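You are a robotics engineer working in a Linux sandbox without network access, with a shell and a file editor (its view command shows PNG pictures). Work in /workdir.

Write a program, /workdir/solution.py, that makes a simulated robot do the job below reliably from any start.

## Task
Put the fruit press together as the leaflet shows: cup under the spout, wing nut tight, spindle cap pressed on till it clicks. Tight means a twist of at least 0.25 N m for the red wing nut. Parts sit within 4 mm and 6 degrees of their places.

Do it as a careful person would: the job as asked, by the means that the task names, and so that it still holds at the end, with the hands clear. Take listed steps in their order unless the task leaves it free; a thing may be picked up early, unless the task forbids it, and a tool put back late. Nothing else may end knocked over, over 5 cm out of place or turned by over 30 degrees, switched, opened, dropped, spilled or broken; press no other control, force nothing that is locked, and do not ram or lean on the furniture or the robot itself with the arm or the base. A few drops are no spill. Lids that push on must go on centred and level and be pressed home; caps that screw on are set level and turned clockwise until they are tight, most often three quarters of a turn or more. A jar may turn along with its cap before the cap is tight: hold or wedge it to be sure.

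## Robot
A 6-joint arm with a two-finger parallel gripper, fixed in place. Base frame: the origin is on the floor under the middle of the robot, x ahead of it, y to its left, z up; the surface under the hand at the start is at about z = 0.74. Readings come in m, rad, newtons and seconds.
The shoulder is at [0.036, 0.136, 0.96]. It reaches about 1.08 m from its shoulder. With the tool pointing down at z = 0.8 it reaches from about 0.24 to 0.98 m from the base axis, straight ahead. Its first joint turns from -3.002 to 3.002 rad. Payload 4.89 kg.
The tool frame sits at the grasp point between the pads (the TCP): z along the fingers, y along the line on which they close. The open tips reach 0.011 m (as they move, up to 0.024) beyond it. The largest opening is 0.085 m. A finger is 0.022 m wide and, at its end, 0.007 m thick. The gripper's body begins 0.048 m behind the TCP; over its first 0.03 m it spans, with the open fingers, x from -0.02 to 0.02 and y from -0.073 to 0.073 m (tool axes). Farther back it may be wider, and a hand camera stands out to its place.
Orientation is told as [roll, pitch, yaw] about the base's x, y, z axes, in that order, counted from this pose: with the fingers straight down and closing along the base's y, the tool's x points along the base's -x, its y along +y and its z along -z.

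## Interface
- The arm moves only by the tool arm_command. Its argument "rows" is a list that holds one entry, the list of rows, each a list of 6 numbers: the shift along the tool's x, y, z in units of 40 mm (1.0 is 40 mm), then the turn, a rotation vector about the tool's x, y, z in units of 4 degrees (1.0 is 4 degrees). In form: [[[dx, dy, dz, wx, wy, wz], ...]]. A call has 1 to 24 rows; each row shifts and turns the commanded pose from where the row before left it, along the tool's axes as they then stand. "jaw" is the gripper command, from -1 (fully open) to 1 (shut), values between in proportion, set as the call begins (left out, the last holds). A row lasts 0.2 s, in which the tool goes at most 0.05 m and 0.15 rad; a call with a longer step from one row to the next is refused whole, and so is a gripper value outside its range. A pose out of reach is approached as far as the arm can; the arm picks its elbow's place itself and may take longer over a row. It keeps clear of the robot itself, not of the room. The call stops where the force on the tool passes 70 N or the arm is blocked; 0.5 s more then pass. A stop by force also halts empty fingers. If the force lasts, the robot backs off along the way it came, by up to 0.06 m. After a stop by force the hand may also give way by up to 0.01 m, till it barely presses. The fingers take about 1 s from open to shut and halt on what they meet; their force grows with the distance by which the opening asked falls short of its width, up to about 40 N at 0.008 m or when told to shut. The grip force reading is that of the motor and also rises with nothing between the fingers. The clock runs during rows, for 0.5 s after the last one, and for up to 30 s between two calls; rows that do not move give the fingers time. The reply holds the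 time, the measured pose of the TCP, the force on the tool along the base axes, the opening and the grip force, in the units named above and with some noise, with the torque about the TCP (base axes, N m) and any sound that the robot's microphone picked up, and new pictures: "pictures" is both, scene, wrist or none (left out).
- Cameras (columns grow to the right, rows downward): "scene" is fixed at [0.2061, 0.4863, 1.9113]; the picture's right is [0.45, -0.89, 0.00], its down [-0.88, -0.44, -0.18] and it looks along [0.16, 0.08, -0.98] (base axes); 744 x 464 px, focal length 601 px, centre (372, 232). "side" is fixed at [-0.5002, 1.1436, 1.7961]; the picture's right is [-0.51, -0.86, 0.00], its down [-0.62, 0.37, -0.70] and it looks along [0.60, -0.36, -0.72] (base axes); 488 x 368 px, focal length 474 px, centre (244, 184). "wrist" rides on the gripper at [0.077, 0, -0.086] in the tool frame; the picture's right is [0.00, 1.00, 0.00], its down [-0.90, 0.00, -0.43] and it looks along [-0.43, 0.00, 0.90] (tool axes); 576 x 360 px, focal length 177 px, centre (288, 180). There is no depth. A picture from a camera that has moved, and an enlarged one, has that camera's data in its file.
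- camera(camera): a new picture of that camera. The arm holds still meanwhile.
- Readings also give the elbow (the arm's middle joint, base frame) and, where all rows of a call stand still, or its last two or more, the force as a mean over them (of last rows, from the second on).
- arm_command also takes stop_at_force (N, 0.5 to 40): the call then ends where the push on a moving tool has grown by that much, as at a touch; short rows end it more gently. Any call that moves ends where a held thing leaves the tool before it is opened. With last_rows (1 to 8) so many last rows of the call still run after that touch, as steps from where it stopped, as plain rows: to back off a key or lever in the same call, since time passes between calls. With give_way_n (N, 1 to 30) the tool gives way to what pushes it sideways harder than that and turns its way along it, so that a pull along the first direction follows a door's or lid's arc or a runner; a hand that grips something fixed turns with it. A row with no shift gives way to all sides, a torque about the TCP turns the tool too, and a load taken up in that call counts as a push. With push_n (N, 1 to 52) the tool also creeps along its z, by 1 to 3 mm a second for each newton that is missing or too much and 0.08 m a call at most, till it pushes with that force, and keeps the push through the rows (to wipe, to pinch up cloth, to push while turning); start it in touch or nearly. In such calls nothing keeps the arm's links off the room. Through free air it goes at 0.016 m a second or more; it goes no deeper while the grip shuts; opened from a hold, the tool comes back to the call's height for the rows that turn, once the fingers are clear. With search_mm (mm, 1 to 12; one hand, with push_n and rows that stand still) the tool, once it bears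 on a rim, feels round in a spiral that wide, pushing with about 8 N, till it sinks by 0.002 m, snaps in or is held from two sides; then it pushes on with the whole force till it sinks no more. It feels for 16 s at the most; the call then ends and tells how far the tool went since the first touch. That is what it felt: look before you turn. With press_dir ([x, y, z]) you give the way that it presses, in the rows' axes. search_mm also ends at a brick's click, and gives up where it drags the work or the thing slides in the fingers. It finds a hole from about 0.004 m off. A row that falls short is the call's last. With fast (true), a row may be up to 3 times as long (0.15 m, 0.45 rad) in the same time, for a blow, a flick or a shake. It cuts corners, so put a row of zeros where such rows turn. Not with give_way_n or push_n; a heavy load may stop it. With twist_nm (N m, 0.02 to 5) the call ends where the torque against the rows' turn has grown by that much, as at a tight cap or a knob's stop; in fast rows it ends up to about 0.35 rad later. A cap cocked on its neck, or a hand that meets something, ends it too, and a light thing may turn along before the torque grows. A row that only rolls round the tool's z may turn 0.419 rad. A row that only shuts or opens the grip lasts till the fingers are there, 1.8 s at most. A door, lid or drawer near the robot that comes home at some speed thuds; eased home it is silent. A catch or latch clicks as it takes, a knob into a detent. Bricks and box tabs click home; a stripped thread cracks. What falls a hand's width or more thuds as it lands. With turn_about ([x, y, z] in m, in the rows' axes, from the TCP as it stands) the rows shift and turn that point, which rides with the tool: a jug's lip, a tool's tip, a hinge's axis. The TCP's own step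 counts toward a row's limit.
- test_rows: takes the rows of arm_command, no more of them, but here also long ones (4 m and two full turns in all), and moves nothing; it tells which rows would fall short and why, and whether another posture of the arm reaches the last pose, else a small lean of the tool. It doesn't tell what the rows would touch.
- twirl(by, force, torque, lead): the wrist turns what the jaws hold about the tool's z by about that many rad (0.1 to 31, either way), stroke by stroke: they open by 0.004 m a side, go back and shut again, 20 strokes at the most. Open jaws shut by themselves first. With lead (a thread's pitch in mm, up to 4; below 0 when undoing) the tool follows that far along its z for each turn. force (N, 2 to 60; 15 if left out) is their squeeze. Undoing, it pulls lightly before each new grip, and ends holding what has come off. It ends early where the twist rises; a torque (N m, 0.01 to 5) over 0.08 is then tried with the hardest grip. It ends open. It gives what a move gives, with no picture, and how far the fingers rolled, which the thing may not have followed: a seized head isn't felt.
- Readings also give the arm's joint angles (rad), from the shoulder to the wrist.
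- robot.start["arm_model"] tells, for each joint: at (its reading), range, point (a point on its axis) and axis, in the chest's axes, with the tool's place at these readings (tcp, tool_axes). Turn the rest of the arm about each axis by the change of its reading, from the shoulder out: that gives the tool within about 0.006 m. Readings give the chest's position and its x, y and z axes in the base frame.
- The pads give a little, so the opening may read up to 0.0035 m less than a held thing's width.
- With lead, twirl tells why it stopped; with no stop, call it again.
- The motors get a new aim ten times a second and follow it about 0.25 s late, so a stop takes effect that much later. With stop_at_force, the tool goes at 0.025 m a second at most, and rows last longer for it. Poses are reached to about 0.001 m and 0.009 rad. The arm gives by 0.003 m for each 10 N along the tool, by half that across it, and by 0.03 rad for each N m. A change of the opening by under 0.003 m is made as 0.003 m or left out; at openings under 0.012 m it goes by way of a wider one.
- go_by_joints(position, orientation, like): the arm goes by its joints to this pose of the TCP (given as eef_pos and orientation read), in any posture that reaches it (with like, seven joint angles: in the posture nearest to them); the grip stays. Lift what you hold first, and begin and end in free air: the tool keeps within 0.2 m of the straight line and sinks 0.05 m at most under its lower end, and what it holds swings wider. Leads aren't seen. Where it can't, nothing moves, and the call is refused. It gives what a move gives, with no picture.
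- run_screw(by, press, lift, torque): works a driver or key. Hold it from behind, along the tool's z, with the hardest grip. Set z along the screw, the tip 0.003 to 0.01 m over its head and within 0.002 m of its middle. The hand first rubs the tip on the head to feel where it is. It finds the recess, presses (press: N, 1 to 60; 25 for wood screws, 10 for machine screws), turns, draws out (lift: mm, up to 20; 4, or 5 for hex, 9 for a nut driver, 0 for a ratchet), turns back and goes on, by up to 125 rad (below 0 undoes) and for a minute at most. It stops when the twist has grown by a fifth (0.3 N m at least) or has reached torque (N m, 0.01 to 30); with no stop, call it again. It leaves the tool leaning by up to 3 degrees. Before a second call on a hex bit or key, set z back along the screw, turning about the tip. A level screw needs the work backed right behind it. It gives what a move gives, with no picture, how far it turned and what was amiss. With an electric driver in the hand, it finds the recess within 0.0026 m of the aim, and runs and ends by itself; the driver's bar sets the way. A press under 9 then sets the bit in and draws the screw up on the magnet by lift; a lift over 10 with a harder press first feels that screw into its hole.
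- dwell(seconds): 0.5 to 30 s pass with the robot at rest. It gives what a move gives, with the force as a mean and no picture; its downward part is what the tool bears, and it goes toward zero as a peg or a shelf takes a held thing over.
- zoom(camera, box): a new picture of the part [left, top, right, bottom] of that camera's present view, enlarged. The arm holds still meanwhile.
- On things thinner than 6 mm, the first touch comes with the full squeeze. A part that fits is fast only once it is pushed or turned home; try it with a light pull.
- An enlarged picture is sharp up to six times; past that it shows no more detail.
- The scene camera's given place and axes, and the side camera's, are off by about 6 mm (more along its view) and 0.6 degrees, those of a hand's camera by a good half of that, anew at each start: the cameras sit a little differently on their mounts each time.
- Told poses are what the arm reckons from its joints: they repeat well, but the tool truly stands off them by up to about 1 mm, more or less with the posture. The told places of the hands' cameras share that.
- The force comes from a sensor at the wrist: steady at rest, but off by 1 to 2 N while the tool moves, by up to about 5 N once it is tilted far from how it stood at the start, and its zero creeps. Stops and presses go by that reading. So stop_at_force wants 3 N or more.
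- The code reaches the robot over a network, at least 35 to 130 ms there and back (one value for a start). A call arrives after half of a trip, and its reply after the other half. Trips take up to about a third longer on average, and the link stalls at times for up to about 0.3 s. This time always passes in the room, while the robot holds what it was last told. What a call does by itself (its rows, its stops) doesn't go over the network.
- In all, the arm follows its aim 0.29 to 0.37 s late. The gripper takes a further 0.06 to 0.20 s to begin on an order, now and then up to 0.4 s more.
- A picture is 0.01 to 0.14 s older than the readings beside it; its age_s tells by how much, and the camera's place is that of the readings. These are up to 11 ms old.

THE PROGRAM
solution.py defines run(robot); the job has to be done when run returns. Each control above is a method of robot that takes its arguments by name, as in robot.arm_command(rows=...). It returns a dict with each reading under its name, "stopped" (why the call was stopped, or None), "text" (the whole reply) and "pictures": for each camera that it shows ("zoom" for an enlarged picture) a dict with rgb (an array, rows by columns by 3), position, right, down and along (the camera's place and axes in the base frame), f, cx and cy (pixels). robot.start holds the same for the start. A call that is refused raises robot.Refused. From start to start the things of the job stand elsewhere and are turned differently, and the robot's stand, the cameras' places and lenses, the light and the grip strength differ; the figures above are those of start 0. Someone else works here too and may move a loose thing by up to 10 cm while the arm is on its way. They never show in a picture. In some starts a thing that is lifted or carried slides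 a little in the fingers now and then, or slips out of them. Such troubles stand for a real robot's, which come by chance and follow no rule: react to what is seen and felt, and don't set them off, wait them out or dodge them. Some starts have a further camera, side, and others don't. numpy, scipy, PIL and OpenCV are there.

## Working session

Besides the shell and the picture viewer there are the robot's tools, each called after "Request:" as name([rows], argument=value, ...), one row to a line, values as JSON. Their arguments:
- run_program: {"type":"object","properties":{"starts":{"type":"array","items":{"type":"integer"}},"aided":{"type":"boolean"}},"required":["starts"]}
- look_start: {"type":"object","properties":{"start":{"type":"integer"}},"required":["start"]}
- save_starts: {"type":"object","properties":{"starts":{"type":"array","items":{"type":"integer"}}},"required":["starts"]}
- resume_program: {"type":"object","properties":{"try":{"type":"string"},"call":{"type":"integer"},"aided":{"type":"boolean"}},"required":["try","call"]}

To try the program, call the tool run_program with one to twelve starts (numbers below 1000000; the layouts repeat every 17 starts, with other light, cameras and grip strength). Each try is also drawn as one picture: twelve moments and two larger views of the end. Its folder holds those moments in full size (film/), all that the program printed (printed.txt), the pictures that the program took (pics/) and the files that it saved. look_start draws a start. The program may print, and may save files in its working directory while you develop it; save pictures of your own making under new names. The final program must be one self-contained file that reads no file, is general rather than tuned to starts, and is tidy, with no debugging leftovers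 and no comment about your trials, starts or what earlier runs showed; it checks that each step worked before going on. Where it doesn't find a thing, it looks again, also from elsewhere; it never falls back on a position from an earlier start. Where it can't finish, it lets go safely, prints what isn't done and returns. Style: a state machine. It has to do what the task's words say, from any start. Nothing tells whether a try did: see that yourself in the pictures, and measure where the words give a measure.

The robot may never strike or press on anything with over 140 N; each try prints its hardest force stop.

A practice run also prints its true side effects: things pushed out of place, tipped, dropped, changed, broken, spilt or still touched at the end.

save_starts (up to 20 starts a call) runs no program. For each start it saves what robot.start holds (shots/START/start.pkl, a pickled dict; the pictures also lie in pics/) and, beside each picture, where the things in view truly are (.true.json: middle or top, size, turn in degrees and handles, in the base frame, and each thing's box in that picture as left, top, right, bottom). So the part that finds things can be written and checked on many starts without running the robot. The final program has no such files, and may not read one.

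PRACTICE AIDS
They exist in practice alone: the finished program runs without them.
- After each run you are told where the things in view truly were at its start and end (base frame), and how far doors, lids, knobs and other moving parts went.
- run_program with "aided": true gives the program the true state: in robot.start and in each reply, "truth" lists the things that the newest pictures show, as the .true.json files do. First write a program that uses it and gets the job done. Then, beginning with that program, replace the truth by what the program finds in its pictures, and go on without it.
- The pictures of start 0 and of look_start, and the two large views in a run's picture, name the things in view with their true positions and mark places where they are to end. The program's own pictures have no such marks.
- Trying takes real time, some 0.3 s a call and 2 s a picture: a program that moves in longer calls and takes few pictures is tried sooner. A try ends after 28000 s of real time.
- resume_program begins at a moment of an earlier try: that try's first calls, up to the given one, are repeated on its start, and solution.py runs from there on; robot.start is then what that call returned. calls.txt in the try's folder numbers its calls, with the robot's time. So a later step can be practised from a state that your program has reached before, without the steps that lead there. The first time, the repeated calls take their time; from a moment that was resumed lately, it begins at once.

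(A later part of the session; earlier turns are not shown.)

```bash
cd /workdir && cat src/65_world.py src/60_arm.py
```

```text
# ---------------------------------------------------------------- what is known of the table

MOVED = 125.0
SLACK = 6.0


class World:
    """The things that have been found, with their places."""

    def __init__(self):
        self.things, self.footprints, self.mirages = [], [], []

    def all_of(self, kind):
        return [thing for thing in self.things if thing.kind is kind]

    def first(self, kind):
        return self.all_of(kind)[0]

    def without(self, *things):
        return [thing for thing in self.things if thing not in things]

    def riders(self, base):
        return [rider for thing in self.things if thing.carrier is base for rider in [thing] + self.riders(thing)]

    def put(self, base, place):
        """Notes a new place for a thing and for all that rides on it."""
        move = place @ inverse(base.place)
        for thing in [base] + self.riders(base):
            thing.place = move @ thing.place

    def take(self, thing):
        self.things = self.without(thing, *self.riders(thing))

    def refute(self, thing):
        """Strikes out a thing that isn't where it was thought to be."""
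        self.take(thing)
        self.mirages.append(thing)

    def spot(self, kind, rests, sights, count):
        """Adds the likeliest things of a kind that the views, each with its area, show, till there are so many."""
        def coincide(a, b):
            return np.linalg.norm(a.middle - b.middle) < 15

        slots = RACK_SLOTS if kind is RACK else []
        models = [joined(Thing(kind.shape, rest, kind), [Thing(STAVE.shape, rest @ slot) for slot in slots]) for rest in rests]
        found = [seen for model in models for view, area in sights for seen in detect(view, model, self.things, area)]
        found.sort(key=lambda seen: sum(m.kind is kind and coincide(m, seen.thing) for m in self.mirages) - seen.mark)
        for mark, thing in found:
            free = all(thing.apart(other, 1) > -3 and not coincide(thing, other) for other in self.things)
            if free and mark > LIKELY and len(self.all_of(kind)) < count:
                thing = Thing(kind.shape, thing.place, kind)
                self.things += [thing] + [Thing(STAVE.shape, thing.place @ slot, STAVE, thing) for slot in slots]
                self.footprints += list(thing.corners[:, :2])

    def locate(self, thing, view, span, radius=0, play=ON_TABLE):
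        """Sets right the place of a thing and its riders, sought within a span and, with a radius, farther off.

        Gives its likeness, or 0 if the view doesn't show it. Of its riders, only its own staves count as part of it."""
        riders = self.riders(thing)
        loose = [rider for rider in riders if rider.kind is not STAVE or rider.carrier is not thing]
        own, others = joined(thing, riders, loose), self.without(thing, *riders)
        found = [refined(view, own.at(own.place @ start), others, play, span) for start in play.starts]
        if radius:
            far = detect(view, joined(thing, riders), others, (own.middle, radius), 4)
            found += [refined(view, own.at(seen.place), others, play, 3) for _, seen in far] if loose else far
        mark, best = likeliest(found)
        if mark < LIKELY:
            return 0
        self.put(thing, best.place)
        return mark

    def confirm(self, thing, view, radius=MOVED):
        """Finds a thing in a wide view, at its place or moved. The stand's place is known better than such a view tells."""
        known = thing.at(thing.place)
        found = self.locate(thing, view, 12) > SURE or self.locate(thing, view, 12, radius)
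        if thing.kind is STAND and np.linalg.norm(thing.corners - known.corners, axis=1).max() < SLACK:
            self.put(thing, known.place)
        return bool(found)

    def centre(self, view):
        """Sets the stand right by the end of its spindle, if that is about where it should be, and the cage on it."""
        stand = self.first(STAND)
        end, riders = Thing(SPINDLE_END, stand.place), self.riders(stand)
        settle(end, view, riders, UPRIGHT, 3)
        fit([end], [view], riders, UPRIGHT)
        if Outline(view, end, riders).support() < 0.5:
            return False
        self.put(stand, shifted(stand.place, end.middle - carry(stand.place, SPINDLE_END.middle)))
        for cage in (rider for rider in riders if rider.kind is CAGE):
            self.locate(cage, view, 2, play=SEATED)
        return True

    def watch(self, view, centre):
        """Checks the things round another one that the view shows, and finds those again that have been moved."""
        for thing in self.without(centre):
            near = thing.carrier is None and thing.kind is not LEAFLET and thing.apart(centre, 130) < 130
            if near and view.shows(view.project(thing.corners)).mean() > 0.7:
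                self.confirm(thing, view)

    def clearings(self, thing, spots, yaws, margin, avoid=()):
        """Upright places for a thing, with its middle over one of the spots, on the table and clear of all else."""
        table = cv2.convexHull(np.float32(self.footprints))
        for spot, yaw in itertools.product(spots, yaws):
            there = thing.at(flat(*spot[:2], TABLE, yaw) @ pose(-thing.shape.middle * (1, 1, 0)))
            if (all(cv2.pointPolygonTest(table, corner[:2], True) > -5 for corner in there.corners[::5])
                    and all(there.apart(other, margin + 1) > margin for other in [*self.without(thing), *avoid])):
                yield there.place
# ---------------------------------------------------------------- the robot

STILL = [0.0] * 6
ROW_SECONDS = 0.2
GIVE_PER_NEWTON = 0.55


class Interrupted(Exception):
    """A move didn't get to its end, or a held part was lost."""


class Arm:
    """Moves the tool by poses. `tool` is where it was last sent, set right by each picture of the wrist camera."""

    def __init__(self, robot):
        self.robot, self.pinched_to, self.sounds = robot, None, ''
        self.note(robot.start)
        self.tool = self.measured

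    def note(self, reply):
        self.reply = reply
        axes = Rotation.from_euler('xyz', reply['orientation']) * Rotation.from_rotvec(np.pi * Y)
        self.measured = pose(1000 * np.array(reply['eef_pos']), axes.as_rotvec())
        self.opening = 1000 * reply['grip_width']
        self.force, self.torque = np.array(reply['force']), np.array(reply['wrist_torque'])
        self.sounds += str(reply.get('heard', ''))

    @property
    def holding(self):
        return self.pinched_to is not None and self.opening > self.pinched_to + 1.8

    @property
    def clicked(self):
        return any(word in self.sounds for word in ('snap', 'click'))

    def send(self, rows, **options):
        held = self.holding
        self.note(self.robot.arm_command(rows=[rows], **options))
        if held and not self.holding:
            self.tool = self.measured
            raise Interrupted('the part has left the fingers')

    def follow(self, way, speed=220, spin=1.6, **options):
        """Goes through the poses at a speed in mm/s and rad/s. A move that feels its way tells if it got there."""
        steps = [self.tool]
        for target in way:
            start = steps[-1]
            distance, angle = gap(start, target)
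            rolls = distance < 0.1 and start[:3, 2] @ target[:3, 2] > 0.999999
            turn = ROW_SECONDS * min(spin, 2.0 if rolls or options.get('fast') else 0.72)
            count = int(np.ceil(max(distance / (speed * ROW_SECONDS), angle / turn) - 1e-4))
            steps += [between(start, target, (i + 1) / count) for i in range(count)]
        for first in range(0, len(steps) - 1, 23):
            part = steps[first:first + 24]
            moves = [inverse(a) @ b for a, b in zip(part, part[1:])]
            self.send([[*map(float, T[:3, 3] / 40), *map(float, turn_of(T) / np.radians(4))] for T in moves] + [STILL],
                      **options)
            distance, angle = gap(self.measured, part[-1])
            if self.reply['stopped'] or distance > 8 or angle > 0.06:
                self.tool = self.measured
                if options.keys() & {'stop_at_force', 'twist_nm'}:
                    return False
                raise Interrupted(self.reply['stopped'] or 'the arm fell short')
            self.tool = part[-1]
        return True

    def move(self, target, **options):
        return self.follow([target], **options)

    def rise(self, height, **options):
        """Straight up, and in toward the robot where the arm is too short for that."""
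        count = int(height / 40) + 1
        self.follow([drawn_in(shifted(self.tool, height * (i + 1) / count * Z)) for i in range(count)], **options)

    def travel(self, target, things, load=None):
        """Up, across and down to the target, or as near to it as the arm reaches."""
        way = route(self.tool, target, self.opening, things, load)
        ups = np.arange(0, way[0][2, 3] - self.tool[2, 3], 40)
        downs = np.arange(0, way[0][2, 3] - target[2, 3], 40)[::-1]
        self.follow([drawn_in(shifted(self.tool, up * Z)) for up in ups[1:]] + way
                    + [drawn_in(shifted(target, up * Z)) for up in downs])

    def twist(self, angle, spin, **options):
        """Rolls the tool clockwise, and tells if it got that far."""
        count = min(int(abs(angle) / (spin * ROW_SECONDS)) + 1, 24)
        self.send([[0, 0, 0, 0, 0, float(angle / count / np.radians(4))]] * count, **options)
        self.tool = shifted(self.tool, (self.measured - self.tool)[2, 3] * Z)
        self.tool = self.tool @ flat(0, 0, 0, yaw_of(inverse(self.tool) @ self.measured))
        return not self.reply['stopped']

    def push_till_click(self, forces):
        """Presses downward with one force after the other till something clicks, and eases off again."""
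        for force in forces:
            self.send([STILL] * 6, push_n=force)
            if self.clicked:
                break
        self.send([[0, 0, -(GIVE_PER_NEWTON * force + 5) / 200, 0, 0, 0]] * 5 + [STILL])
        self.tool = self.measured

    def open_to(self, opening):
        self.pinched_to = None
        self.send([STILL], jaw=float(np.interp(opening, (0, 7.6, 20.8, 42.8, FULL_OPENING), (1, 0.8, 0.5, 0, -1))))

    def pinch(self, width, squeeze):
        """Shuts the fingers on a thing, and tells if it is as wide as it should be."""
        self.open_to(width - squeeze)
        self.pinched_to = max(width - squeeze, 0)
        return self.holding and abs(self.opening - width) < 4


class Cameras:
    def __init__(self, robot, arm):
        self.robot, self.arm = robot, arm
        self.whole = robot.start['pictures']
        self.corrections = {name: np.eye(4) for name in self.whole}
        self.greys = {name: grey_of(picture) for name, picture in self.whole.items()}

    def look(self, name, points=None):
        """A new view from that camera, enlarged to frame the points if there are any."""
        if points is None:
            picture = self.robot.camera(camera=name)['pictures'][name]
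        else:
            whole = View(self.whole[name], self.corrections[name], 0)
            if name == 'wrist':
                whole.place = self.arm.tool @ CAMERA_MOUNT @ self.corrections[name]
            pixels = whole.project(points).clip(0, whole.size)
            size = whole.size * np.clip((np.ptp(pixels, axis=0) / whole.size).max(), 0.3, 1)
            corner = np.clip((pixels.min(0) + pixels.max(0) - size) / 2, 0, whole.size - size)
            picture = self.robot.zoom(camera=name, box=[int(v) for v in (*corner, *(corner + size))])['pictures']['zoom']
        if name == 'wrist':
            self.arm.tool = camera_pose(picture) @ inverse(CAMERA_MOUNT)
        return View(picture, self.corrections[name], self.greys[name], [hand_at(self.arm.tool, self.arm.opening)])


def about(things, margin):
    """Points that frame the things with a margin."""
    corners = np.vstack([thing.corners[::max(1, len(thing.corners) // 100)] for thing in things])
    return np.vstack([corners + margin * heading(a) for a in np.arange(4) * np.pi / 2])
```

```bash
cd /workdir && cat src/40_vision.py
```

```text
# ---------------------------------------------------------------- seeing

# Bounds on log(red / green), log(blue / green) and log(brightness), each counted from the room's grey.
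COLOURS = {
    'red': ((0.6, -0.5, -2.5), (2.5, 0.25, 1)),
    'blue': ((-2, 0.15, -3.5), (-0.1, 2, 1)),
    'oak': ((0.17, -0.6, -1.8), (0.42, -0.26, 0.3)),
    'walnut': ((0.18, -0.33, -1.8), (0.55, -0.09, 0.1)),
    'pine': ((0.05, -0.4, -1), (0.21, -0.15, 0.7)),
    'white': ((-0.08, -0.16, 0.05), (0.1, 0.05, 2)),
    'ink': ((0.02, -0.6, -2), (2.5, -0.07, 0.15)),
    'iron': ((-0.12, -0.1, -1.6), (0.1, 0.14, -0.27)),
    'black': ((-0.25, -0.3, -9), (0.25, 0.3, -1.1)),
}

# How far a thing may stand from where it is thought to be, along and about its pivot's axes, which three of
# these six ways are searched, and the offsets from which the search sets out.
Play = namedtuple('Play', 'spread ways starts', defaults=[[np.eye(4)]])
ON_TABLE = Play(np.array([15, 15, 0.01, 1e-4, 1e-4, 0.2]), [0, 1, 5])
SEATED = Play(np.array([1.5, 1.5, 0.01, 0.01, 0.01, 0.05]), [0, 1, 5])
THREADED = Play(np.array([0.5, 0.5, 5, 0.01, 0.01, 0.2]), [0, 2, 5],
                [flat(0, 0, up, i * np.pi / 16) for up in (-4, 0, 4) for i in range(-8, 8)])
ANY_WAY = Play(np.array([6, 6, 6, 0.08, 0.08, 0.15]), [0, 1, 2])
UPRIGHT = Play(np.array([3, 3, 0.01, 1e-4, 1e-4, 1e-4]), [0, 1, 5])
CAMERA_PLAY = np.array([4, 4, 4, 0.007, 0.007, 0.007])

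Sighting = namedtuple('Sighting', 'mark thing')
LIKELY, SURE = 0.3, 0.5


def grey_of(picture):
    return np.median(np.log(picture['rgb'].reshape(-1, 3) + 6.0), axis=0)


def camera_pose(picture):
    axes = Rotation.from_matrix(np.c_[picture['right'], picture['down'], picture['along']])
    return pose(1000 * np.asarray(picture['position']), axes.as_rotvec())


def sample(image, pixels):
    """The image's values at sub-pixel places of any array shape; 0 outside it."""
    rows = pixels.reshape(len(pixels), -1, 2).astype(np.float32)
    return cv2.remap(image, rows, None, cv2.INTER_LINEAR).reshape(pixels.shape[:-1] + image.shape[2:])


class View:
    """A picture, its camera, and the things such as the hand that stand in its way."""

    def __init__(self, picture, correction, grey, screens=()):
        self.place = camera_pose(picture) @ correction
        self.focal, self.centre = picture['f'], np.array([picture['cx'], picture['cy']]) - 0.5
        self.rgb, self.grey, self.screens = picture['rgb'].astype(np.float32), grey, list(screens)
        self.size = np.array(self.rgb.shape[1::-1])
        self.tint, self.memo = None, {}
        logs = cv2.GaussianBlur(np.log(self.rgb + 20), (0, 0), 0.9)
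        self.slopes = cv2.Sobel(logs, -1, 1, 0, scale=0.1125), cv2.Sobel(logs, -1, 0, 1, scale=0.1125)

    @property
    def eye(self):
        return self.place[:3, 3]

    def project(self, points):
        local = carry(inverse(self.place), points)
        return local[..., :2] / np.maximum(local[..., 2:], 1.0) * self.focal + self.centre

    def rays(self, pixels):
        rays = np.c_[(pixels - self.centre) / self.focal, np.ones(len(pixels))] @ self.place[:3, :3].T
        return rays / np.linalg.norm(rays, axis=1)[:, None]

    def shows(self, pixels):
        return ((pixels > 3) & (pixels < self.size - 4)).all(-1)

    def scale(self, thing):
        """Pixels to the mm at a thing."""
        return self.focal / np.linalg.norm(thing.middle - self.eye)

    def edges(self, blur):
        """Per pixel, the edges' direction there as cosine and sine of the doubled angle, times their clearness."""
        if blur not in self.memo:
            along_x, along_y = self.slopes
            doubled = np.dstack([(along_y ** 2 - along_x ** 2).sum(2), -2 * (along_x * along_y).sum(2)])
            doubled /= np.linalg.norm(doubled, axis=2, keepdims=True) + 0.05 ** 2
            self.memo[blur] = cv2.GaussianBlur(doubled, (0, 0), blur)
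        return self.memo[blur]

    def tones(self):
        """Per pixel, the three numbers by which colours are told."""
        logs = np.log(cv2.GaussianBlur(self.rgb, (0, 0), 1) + 6) - self.grey
        return np.float32(logs @ np.array([[1, -1, 0], [0, -1, 1], [1 / 3, 1 / 3, 1 / 3]]).T)

    def colour(self, name, shade=0.0):
        """A mask of the pixels that have that colour, allowing for so much of shade or shine."""
        if (name, shade) not in self.memo:
            low, high = np.array(COLOURS[name]) + [(0, 0, -shade), (0, 0, shade / 2)]
            self.memo[name, shade] = cv2.inRange(self.tones, low, high).astype(np.float32) / 255
        return self.memo[name, shade]

    def tinted(self, thing):
        """The view with only those edges that have the thing's hue on one side."""
        view, points = copy.copy(self), surface(self, thing)[0]
        if len(points):
            hue = np.median(sample(self.tones, self.project(points)), axis=0)[:2]
            apart = np.linalg.norm(self.tones[..., :2] - hue, axis=2) / max(0.5 * np.linalg.norm(hue), 0.15)
            view.tint = cv2.GaussianBlur(1 / (1 + apart ** 6), (0, 0), 1.5)
        return view

    def cover(self, things):
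        """A mask of the pixels that these things and the screens fill."""
        mask = np.zeros(self.rgb.shape[:2], np.uint8)
        for thing in list(things) + self.screens:
            for corners in (carry(thing.place, solid) for solid in thing.shape.solids):
                if ((corners - self.eye) @ self.place[:3, 2]).min() > 10:
                    cv2.fillConvexPoly(mask, cv2.convexHull(np.round(self.project(corners)).astype(np.int32)), 1)
        return mask

    def unhidden(self, points, others):
        """Which of the points lie in the picture with nothing in front of them."""
        free = self.shows(self.project(points))
        away = np.linalg.norm(points - self.eye, axis=1)
        rays = (points - self.eye) / away[:, None]
        for other in self.screens + list(others):
            to = other.middle - self.eye
            near = free & ((rays @ to) ** 2 > to @ to - other.shape.radius ** 2)
            if near.any():
                free[near] = other.cast(self.eye, rays[near])[0] > away[near] - 1.5
        return free


class Outline:
    """Points on those edges of a thing that a view shows, in the thing's own frame."""

    def __init__(self, view, thing, others=(), most=500, spacing=3):
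        self.view, self.thing = view, thing
        shape, eye = thing.shape, carry(inverse(thing.place), view.eye)
        first, last = shape.corners[shape.edge_ends.T]
        facing = np.einsum('ekc,ec->ek', shape.edge_normals, eye - first) > 0
        sharp = shape.edge_normals.prod(1).sum(1) < 0.93
        edges = np.flatnonzero((facing[:, 0] != facing[:, 1]) | (sharp & facing.any(1)))
        first, span = first[edges], (last - first)[edges]
        lengths = np.linalg.norm(np.cross(span, first - eye), axis=1) / ((first - eye) ** 2).sum(1) * view.focal
        ends = np.cumsum(lengths)
        marks = np.arange(1, ends[-1], max(spacing, ends[-1] / most / 4))
        k = np.searchsorted(ends, marks)
        points, span = first[k] + span[k] * (1 - (ends[k] - marks) / lengths[k])[:, None], span[k]

        # An edge is real, and not a seam between two solids, where depth or slope differs on its two sides.
        side = np.cross(points - eye, span)
        side *= 0.04 / np.linalg.norm(side, axis=1)[:, None]
        rays = np.vstack([points + side, points - side]) - eye
        away = np.linalg.norm(rays, axis=1)
        depth, normal, _ = shape.cast(eye, rays / away[:, None])
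        behind, normal = (depth - away).reshape(2, -1), normal.reshape(2, -1, 3)
        real = (abs(behind.min(0)) < 0.6) & ((behind.max(0) > 2) | (normal.prod(0).sum(1) < 0.87))
        points, span = points[real], span[real]
        seen = view.unhidden(carry(thing.place, points), [other for other in others if other is not thing])
        self.points, self.tangents = points[seen], span[seen] / np.linalg.norm(span[seen], axis=1)[:, None]
        self.seen = seen.sum() / max(len(seen), 1)

    def pixels(self):
        """Where the points lie in the picture, and the edges' normals there."""
        pixels = self.view.project(carry(self.thing.place, self.points))
        along = self.view.project(carry(self.thing.place, self.points + 0.01 * self.tangents)) - pixels
        return pixels, along[:, ::-1] * (-1, 1) / (np.linalg.norm(along, axis=1)[:, None] + 1e-12)

    def match(self, reach):
        """For each point: the picture's normal, how many pixels along it the real edge lies, and its weight."""
        pixels, normals = self.pixels()
        steps = np.arange(-2 * reach, 2 * reach + 0.1, 0.5)
        line = pixels[:, None] + steps[:, None] * normals[:, None]
        beside = 1.5 * normals[:, None, ::-1] * (-1, 1)
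        slopes = [sum(sample(slope, line + k * beside) for k in (-1, 0, 1)) / 3 for slope in self.view.slopes]
        profile = np.linalg.norm(slopes[0] * normals[:, :1, None] + slopes[1] * normals[:, 1:, None], axis=-1)
        aligned = (profile ** 2 / (np.square(slopes).sum((0, 3)) + 1e-9))[:, 1:-1] ** 4
        left, here, right = profile[:, :-2], profile[:, 1:-1], profile[:, 2:]
        peak = (here >= left) * (here > right) * aligned
        if self.view.tint is not None:
            peak *= np.maximum(*(sample(self.view.tint, line[:, 1:-1] + k * normals[:, None]) for k in (-3, 3)))
        merit = peak * here / (here + 0.08) * np.exp(-0.5 * (steps[1:-1] / reach) ** 2)
        best = np.arange(len(merit)), merit.argmax(1)
        left, here, right = left[best], here[best], right[best]
        offsets = steps[1:-1][best[1]] + 0.25 * ((left - right) / np.minimum(left - 2 * here + right, -1e-9)).clip(-1, 1)
        return normals, offsets, peak[best] * here ** 2 / (here ** 2 + 0.03 ** 2)

    def support(self):
        """The share of the outline under which the picture has an edge."""
        if len(self.points) < 8:
            return 0.0
        leeway = max(1.0, 0.5 * self.view.scale(self.thing))
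        _, offsets, weights = self.match(leeway)
        return np.mean(np.exp(-(offsets / leeway) ** 4) * np.sqrt(weights))


def fit(things, views, others, play, reaches=(1.5, 1, 0.7, 0.5), camera_play=None):
    """Moves the things till their outlines lie on the views' edges, which are sought within each reach in turn.

    With camera_play the views' common camera moves too, and its move is returned."""
    def states():
        return [thing.place @ thing.pivot for thing in things] + [camera]

    camera = np.eye(4)
    priors = states()
    spreads = np.concatenate([play.spread] * len(things) + [np.full(6, 1e-9) if camera_play is None else camera_play])
    for turn, reach in enumerate(reaches):
        if turn % 3 == 0:
            outlines = [(i, Outline(view, thing, others)) for i, thing in enumerate(things) for view in views]
        moved = [inverse(prior) @ now for prior, now in zip(priors, states())]
        normal = np.diag(spreads ** -2.0)
        pull = -np.concatenate([np.r_[T[:3, 3], turn_of(T)] for T in moved]) / spreads ** 2
        for i, outline in outlines:
            if len(outline.points) < 8:
                continue
            view, thing = outline.view, outline.thing
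            pixels = np.clip(reach * view.scale(thing), 1.2, 30)
            across, offsets, weights = outline.match(pixels)
            weights *= (1 + (offsets / (0.7 * pixels)) ** 2) ** -2 / pixels ** 2
            relative = inverse(view.place) @ thing.place
            local = carry(relative, outline.points)
            rate = np.c_[across, -(across * local[:, :2]).sum(1) / local[:, 2]] * view.focal / local[:, 2:]
            own = rate @ (relative @ thing.pivot)[:3, :3]
            levers = carry(inverse(thing.pivot), outline.points)
            slope = np.c_[own, np.cross(levers, own), -rate, -np.cross(local, rate)]
            index = np.r_[6 * i:6 * i + 6, -6:0]
            normal[np.ix_(index, index)] += slope.T @ (slope * weights[:, None])
            pull[index] += slope.T @ (weights * offsets)
        *steps, camera_step = [pose(s[:3], s[3:]) for s in np.linalg.solve(normal, pull).reshape(-1, 6)]
        for thing, step in zip(things, steps):
            thing.place = thing.place @ thing.pivot @ step @ inverse(thing.pivot)
        camera = camera @ camera_step
        for view in views:
            view.place = view.place @ camera_step
    return camera


def settle(thing, view, others, play, span):
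    """Searches within a span, from coarse to fine, for the place at which the outline meets the most edges."""
    outline, spacing, scale = Outline(view, thing, others, most=200), span / 3, view.scale(thing)
    points = carry(inverse(thing.pivot), outline.points)
    grid = np.zeros((343, 6))
    grid[:, play.ways] = list(itertools.product(range(-3, 4), repeat=3))
    grid[:, 3:] /= max(40, np.linalg.norm(points, axis=1).max(initial=0))
    while len(points) >= 8 and spacing > max(0.4, 0.4 / scale):
        steps = spacing * grid
        moved = points @ Rotation.from_rotvec(-steps[:, 3:]).as_matrix() + steps[:, None, :3]
        edges = sample(view.edges(np.ceil(spacing * scale) / 2), view.project(carry(thing.place @ thing.pivot, moved)))
        merit = -((edges @ (1, -1j)) * (outline.pixels()[1] @ (1, 1j)) ** 2).real.mean(1)
        best = steps[np.argmax(merit - 1e-4 * np.linalg.norm(grid, axis=1))]
        thing.place = thing.place @ thing.pivot @ pose(best[:3], best[3:]) @ inverse(thing.pivot)
        spacing /= 3


def surface(view, thing, others=(), most=60):
    """Points on the thing's visible surface, and the names of their colours."""
    corners = view.project(thing.corners).clip(0, view.size)
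    pixels = np.stack(np.meshgrid(*np.linspace(corners.min(0), corners.max(0), most).T), -1).reshape(-1, 2)
    rays = view.rays(pixels)
    depth, _, solid = thing.cast(view.eye, rays)
    hit = (solid >= 0) & np.isin(thing.shape.colours[solid], list(COLOURS))
    points, names = view.eye + rays[hit] * depth[hit, None], thing.shape.colours[solid[hit]]
    seen = view.unhidden(points, [other for other in others if other is not thing])
    return points[seen], names[seen]


def colour_share(view, thing, others=()):
    """The share of the thing's visible surface that has the right colour."""
    points, names = surface(view, thing, others, 30)
    right = [sample(view.colour(name, 0.5), view.project(points[names == name])).sum() for name in set(names)]
    return sum(right) / max(len(points), 1)


def marks_from_above(thing, step):
    """What the thing shows from straight above: per channel, points about its middle and their values."""
    size = int(2 * thing.shape.radius / step) + 4
    above = dict(position=(thing.middle + 1e4 * Z) / 1000, right=X, down=-Y, along=-Z, f=1e4 / step,
                 cx=size / 2 + 4, cy=size / 2 + 4, rgb=np.zeros((size + 8, size + 8, 3)))
    view = View(above, np.eye(4), 0)
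    points, names = surface(view, thing)
    marks = {name: (points[names == name], np.ones((names == name).sum()) / (names == name).sum() / len(set(names))) for name in set(names)}
    outline = Outline(view, thing, spacing=0.7)
    along = outline.tangents @ thing.place[:3, :3].T @ (1, 1j, 0)
    marks['edge'] = carry(thing.place, outline.points), along ** 2 / len(along)
    return {name: (points - thing.middle * (1, 1, 0), values) for name, (points, values) in marks.items()}


def guesses(view, thing, known, area, step, count):
    """The places in an area (centre, radius) where the view's colours and edges best resemble the thing's."""
    half = int(thing.shape.radius / step) + 2
    cells = int(area[1] / step) + half
    offsets = np.arange(-cells, cells + 1) * step
    ground = np.stack(np.meshgrid(area[0][0] + offsets, area[0][1] + offsets, [0]), -1)[:, :, 0]
    unexplained = 1 - view.cover(known)
    blur = step * view.focal / np.linalg.norm(view.eye - (*area[0][:2], TABLE)) / 2

    def plan(name, height):
        pixels = view.project(ground + height * Z)
        if name != 'edge':
            image = sample(view.colour(name) * unexplained, pixels)
            return image - 0.8 * cv2.GaussianBlur(image, (0, 0), half / 3)
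        edges = sample(view.edges(blur) * unexplained[..., None], pixels) @ (1, 1j)
        x_axis = np.gradient(pixels, axis=1) @ (1, 1j)
        return max(1, blur) * edges * np.exp(-2j * np.angle(x_axis))

    turns = thing.kind.turns if tilt_of(thing.place) < 0.3 else 1
    yaws = wrap(np.arange(0, 40, turns or 40) * np.pi / 20) / (turns or 1)
    if thing.kind is LEAFLET:
        yaws = np.arctan2(area[0][1], area[0][0]) + np.linspace(-0.9, 0.9, 29)
    merit = np.zeros((len(yaws),) + ground.shape[:2], np.float32)
    for name, (points, values) in marks_from_above(thing, step).items():
        levels = np.round(points[:, 2] / (4 * step))
        for level in set(levels):
            image, layer = plan(name, points[levels == level, 2].mean()), levels == level
            for i, yaw in enumerate(yaws):
                column, row, _ = np.round(carry(flat(0, 0, 0, yaw), points[layer]) / step + half).astype(int).T
                kernel = np.zeros((2 * half + 1,) * 2, complex)
                np.add.at(kernel, (row, column), values[layer] * np.exp(2j * yaw * (name == 'edge')))
                merit[i] += cv2.filter2D(np.float32(image.real), -1, kernel.real)
                if name == 'edge':
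                    merit[i] -= cv2.filter2D(np.float32(image.imag), -1, kernel.imag)

    merit *= np.hypot(*np.meshgrid(offsets, offsets)) < area[1]
    found = []
    while len(found) < count and merit.max() > 0.15:
        i, row, column = np.unravel_index(merit.argmax(), merit.shape)
        found.append(flat(*ground[row, column, :2], 0, yaws[i]) @ shifted(thing.place, -thing.middle * (1, 1, 0)))
        apart = abs(np.arange(len(yaws)) - i)
        merit[np.ix_(np.minimum(apart, len(yaws) - apart) <= len(yaws) // 8,
                     abs(offsets - offsets[row]) < half * step / 2, abs(offsets - offsets[column]) < half * step / 2)] = 0
    return found


def likeness(view, thing, others):
    """From 0 to 1, how well the view bears out that the thing is at its place."""
    outline = Outline(view, thing, others)
    return outline.support() * np.sqrt(colour_share(view, thing, others)) * min(1, 2 * outline.seen)


def refined(view, thing, others, play, span):
    """A copy of the thing, fitted to the view within a span of its place, with its likeness."""
    trial = copy.copy(thing)
    settle(trial, view, others, play, span)
    fit([trial], [view], others, play)
    if not thing.kind.turns:
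        trial.place = trial.place @ flat(0, 0, 0, -yaw_of(inverse(thing.place) @ trial.place))
    return Sighting(likeness(view, trial, others), trial)


def in_hand(view, part, tool, opening):
    """The likeliest sighting of a held part, which may have slid down between the pads or turned on them."""
    def sighting(place, reaches):
        held = Thing(crosswise, place)
        held.pivot = inverse(part.place) @ pads
        fit([held], [view], (), Play(np.array([2, 0.3, 3, sway, 0.06, sway]), []), reaches)
        mark = Outline(view, held).support() * sample(view.tint, view.project(carry(held.place, face))).mean() ** 2
        slide = held.place @ held.pivot
        doubt = np.linalg.norm((slide - pads)[:3, 3] * (0.025, 0.025, 0.005)) + 0.5 * gap(pads, slide)[1]
        return Sighting(mark - doubt, part.at(held.place))

    view, face = view.tinted(part), carry(inverse(part.place), surface(view, part)[0])
    pads, across = tool @ pose((fingertip(opening) - 8) * Z), part.place[:3, :3].T @ tool[:3, 1]
    crosswise, sway = part.shape.with_edges_along(across), np.ptp(part.shape.corners @ across) / 4000
    turns = [turn * Y for turn in (0, -0.04, 0.04, -0.08, 0.08)] + [sway * way for way in (X, -X, Z, -Z) if sway > 0.02]
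    starts = [shifted(pads @ pose(turn=turn) @ inverse(pads) @ part.place, -down * Z) for down in (0, 3, 6, 9) for turn in turns]
    best = likeliest([sighting(place, (2.5, 2, 1.5, 1, 0.7, 0.5)) for place in starts])
    return likeliest([best, sighting(best.thing.place, (4, 3, 2, 1.5, 1, 0.7, 0.5))])


def let_down(view, part, others, play, height):
    """The likeliest sighting of a part that was let go at its place, but may be caught up to so high, or aslant."""
    seated = likeliest([refined(view, part.at(part.place @ start), others, play, 4) for start in play.starts])
    if not height:
        return seated
    starts = [pose(up * Z, 0.09 * way) for up in np.arange(2, height, 5) for way in (0 * X, X, -X, Y, -Y)]
    mark, caught = likeliest([refined(view, part.at(part.place @ start), others, ANY_WAY, 4) for start in starts])
    offset = inverse(part.place) @ caught.place
    return Sighting(mark, caught) if mark > seated.mark + 0.17 and (offset[2, 3] > 3.5 or tilt_of(offset) > 0.06) else seated


def detect(view, thing, known, area, count=5):
    """Sightings of a resting thing wherever in the area the view may show it."""
    step = max(2.0, thing.shape.radius / 25)
    return [refined(view, thing.at(place), known, ON_TABLE, max(1.5 * step, 0.08 * thing.shape.radius))
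            for place in guesses(view, thing, known, area, step, count)]


def likeliest(sightings):
    return max(sightings, key=lambda sighting: sighting.mark)
```

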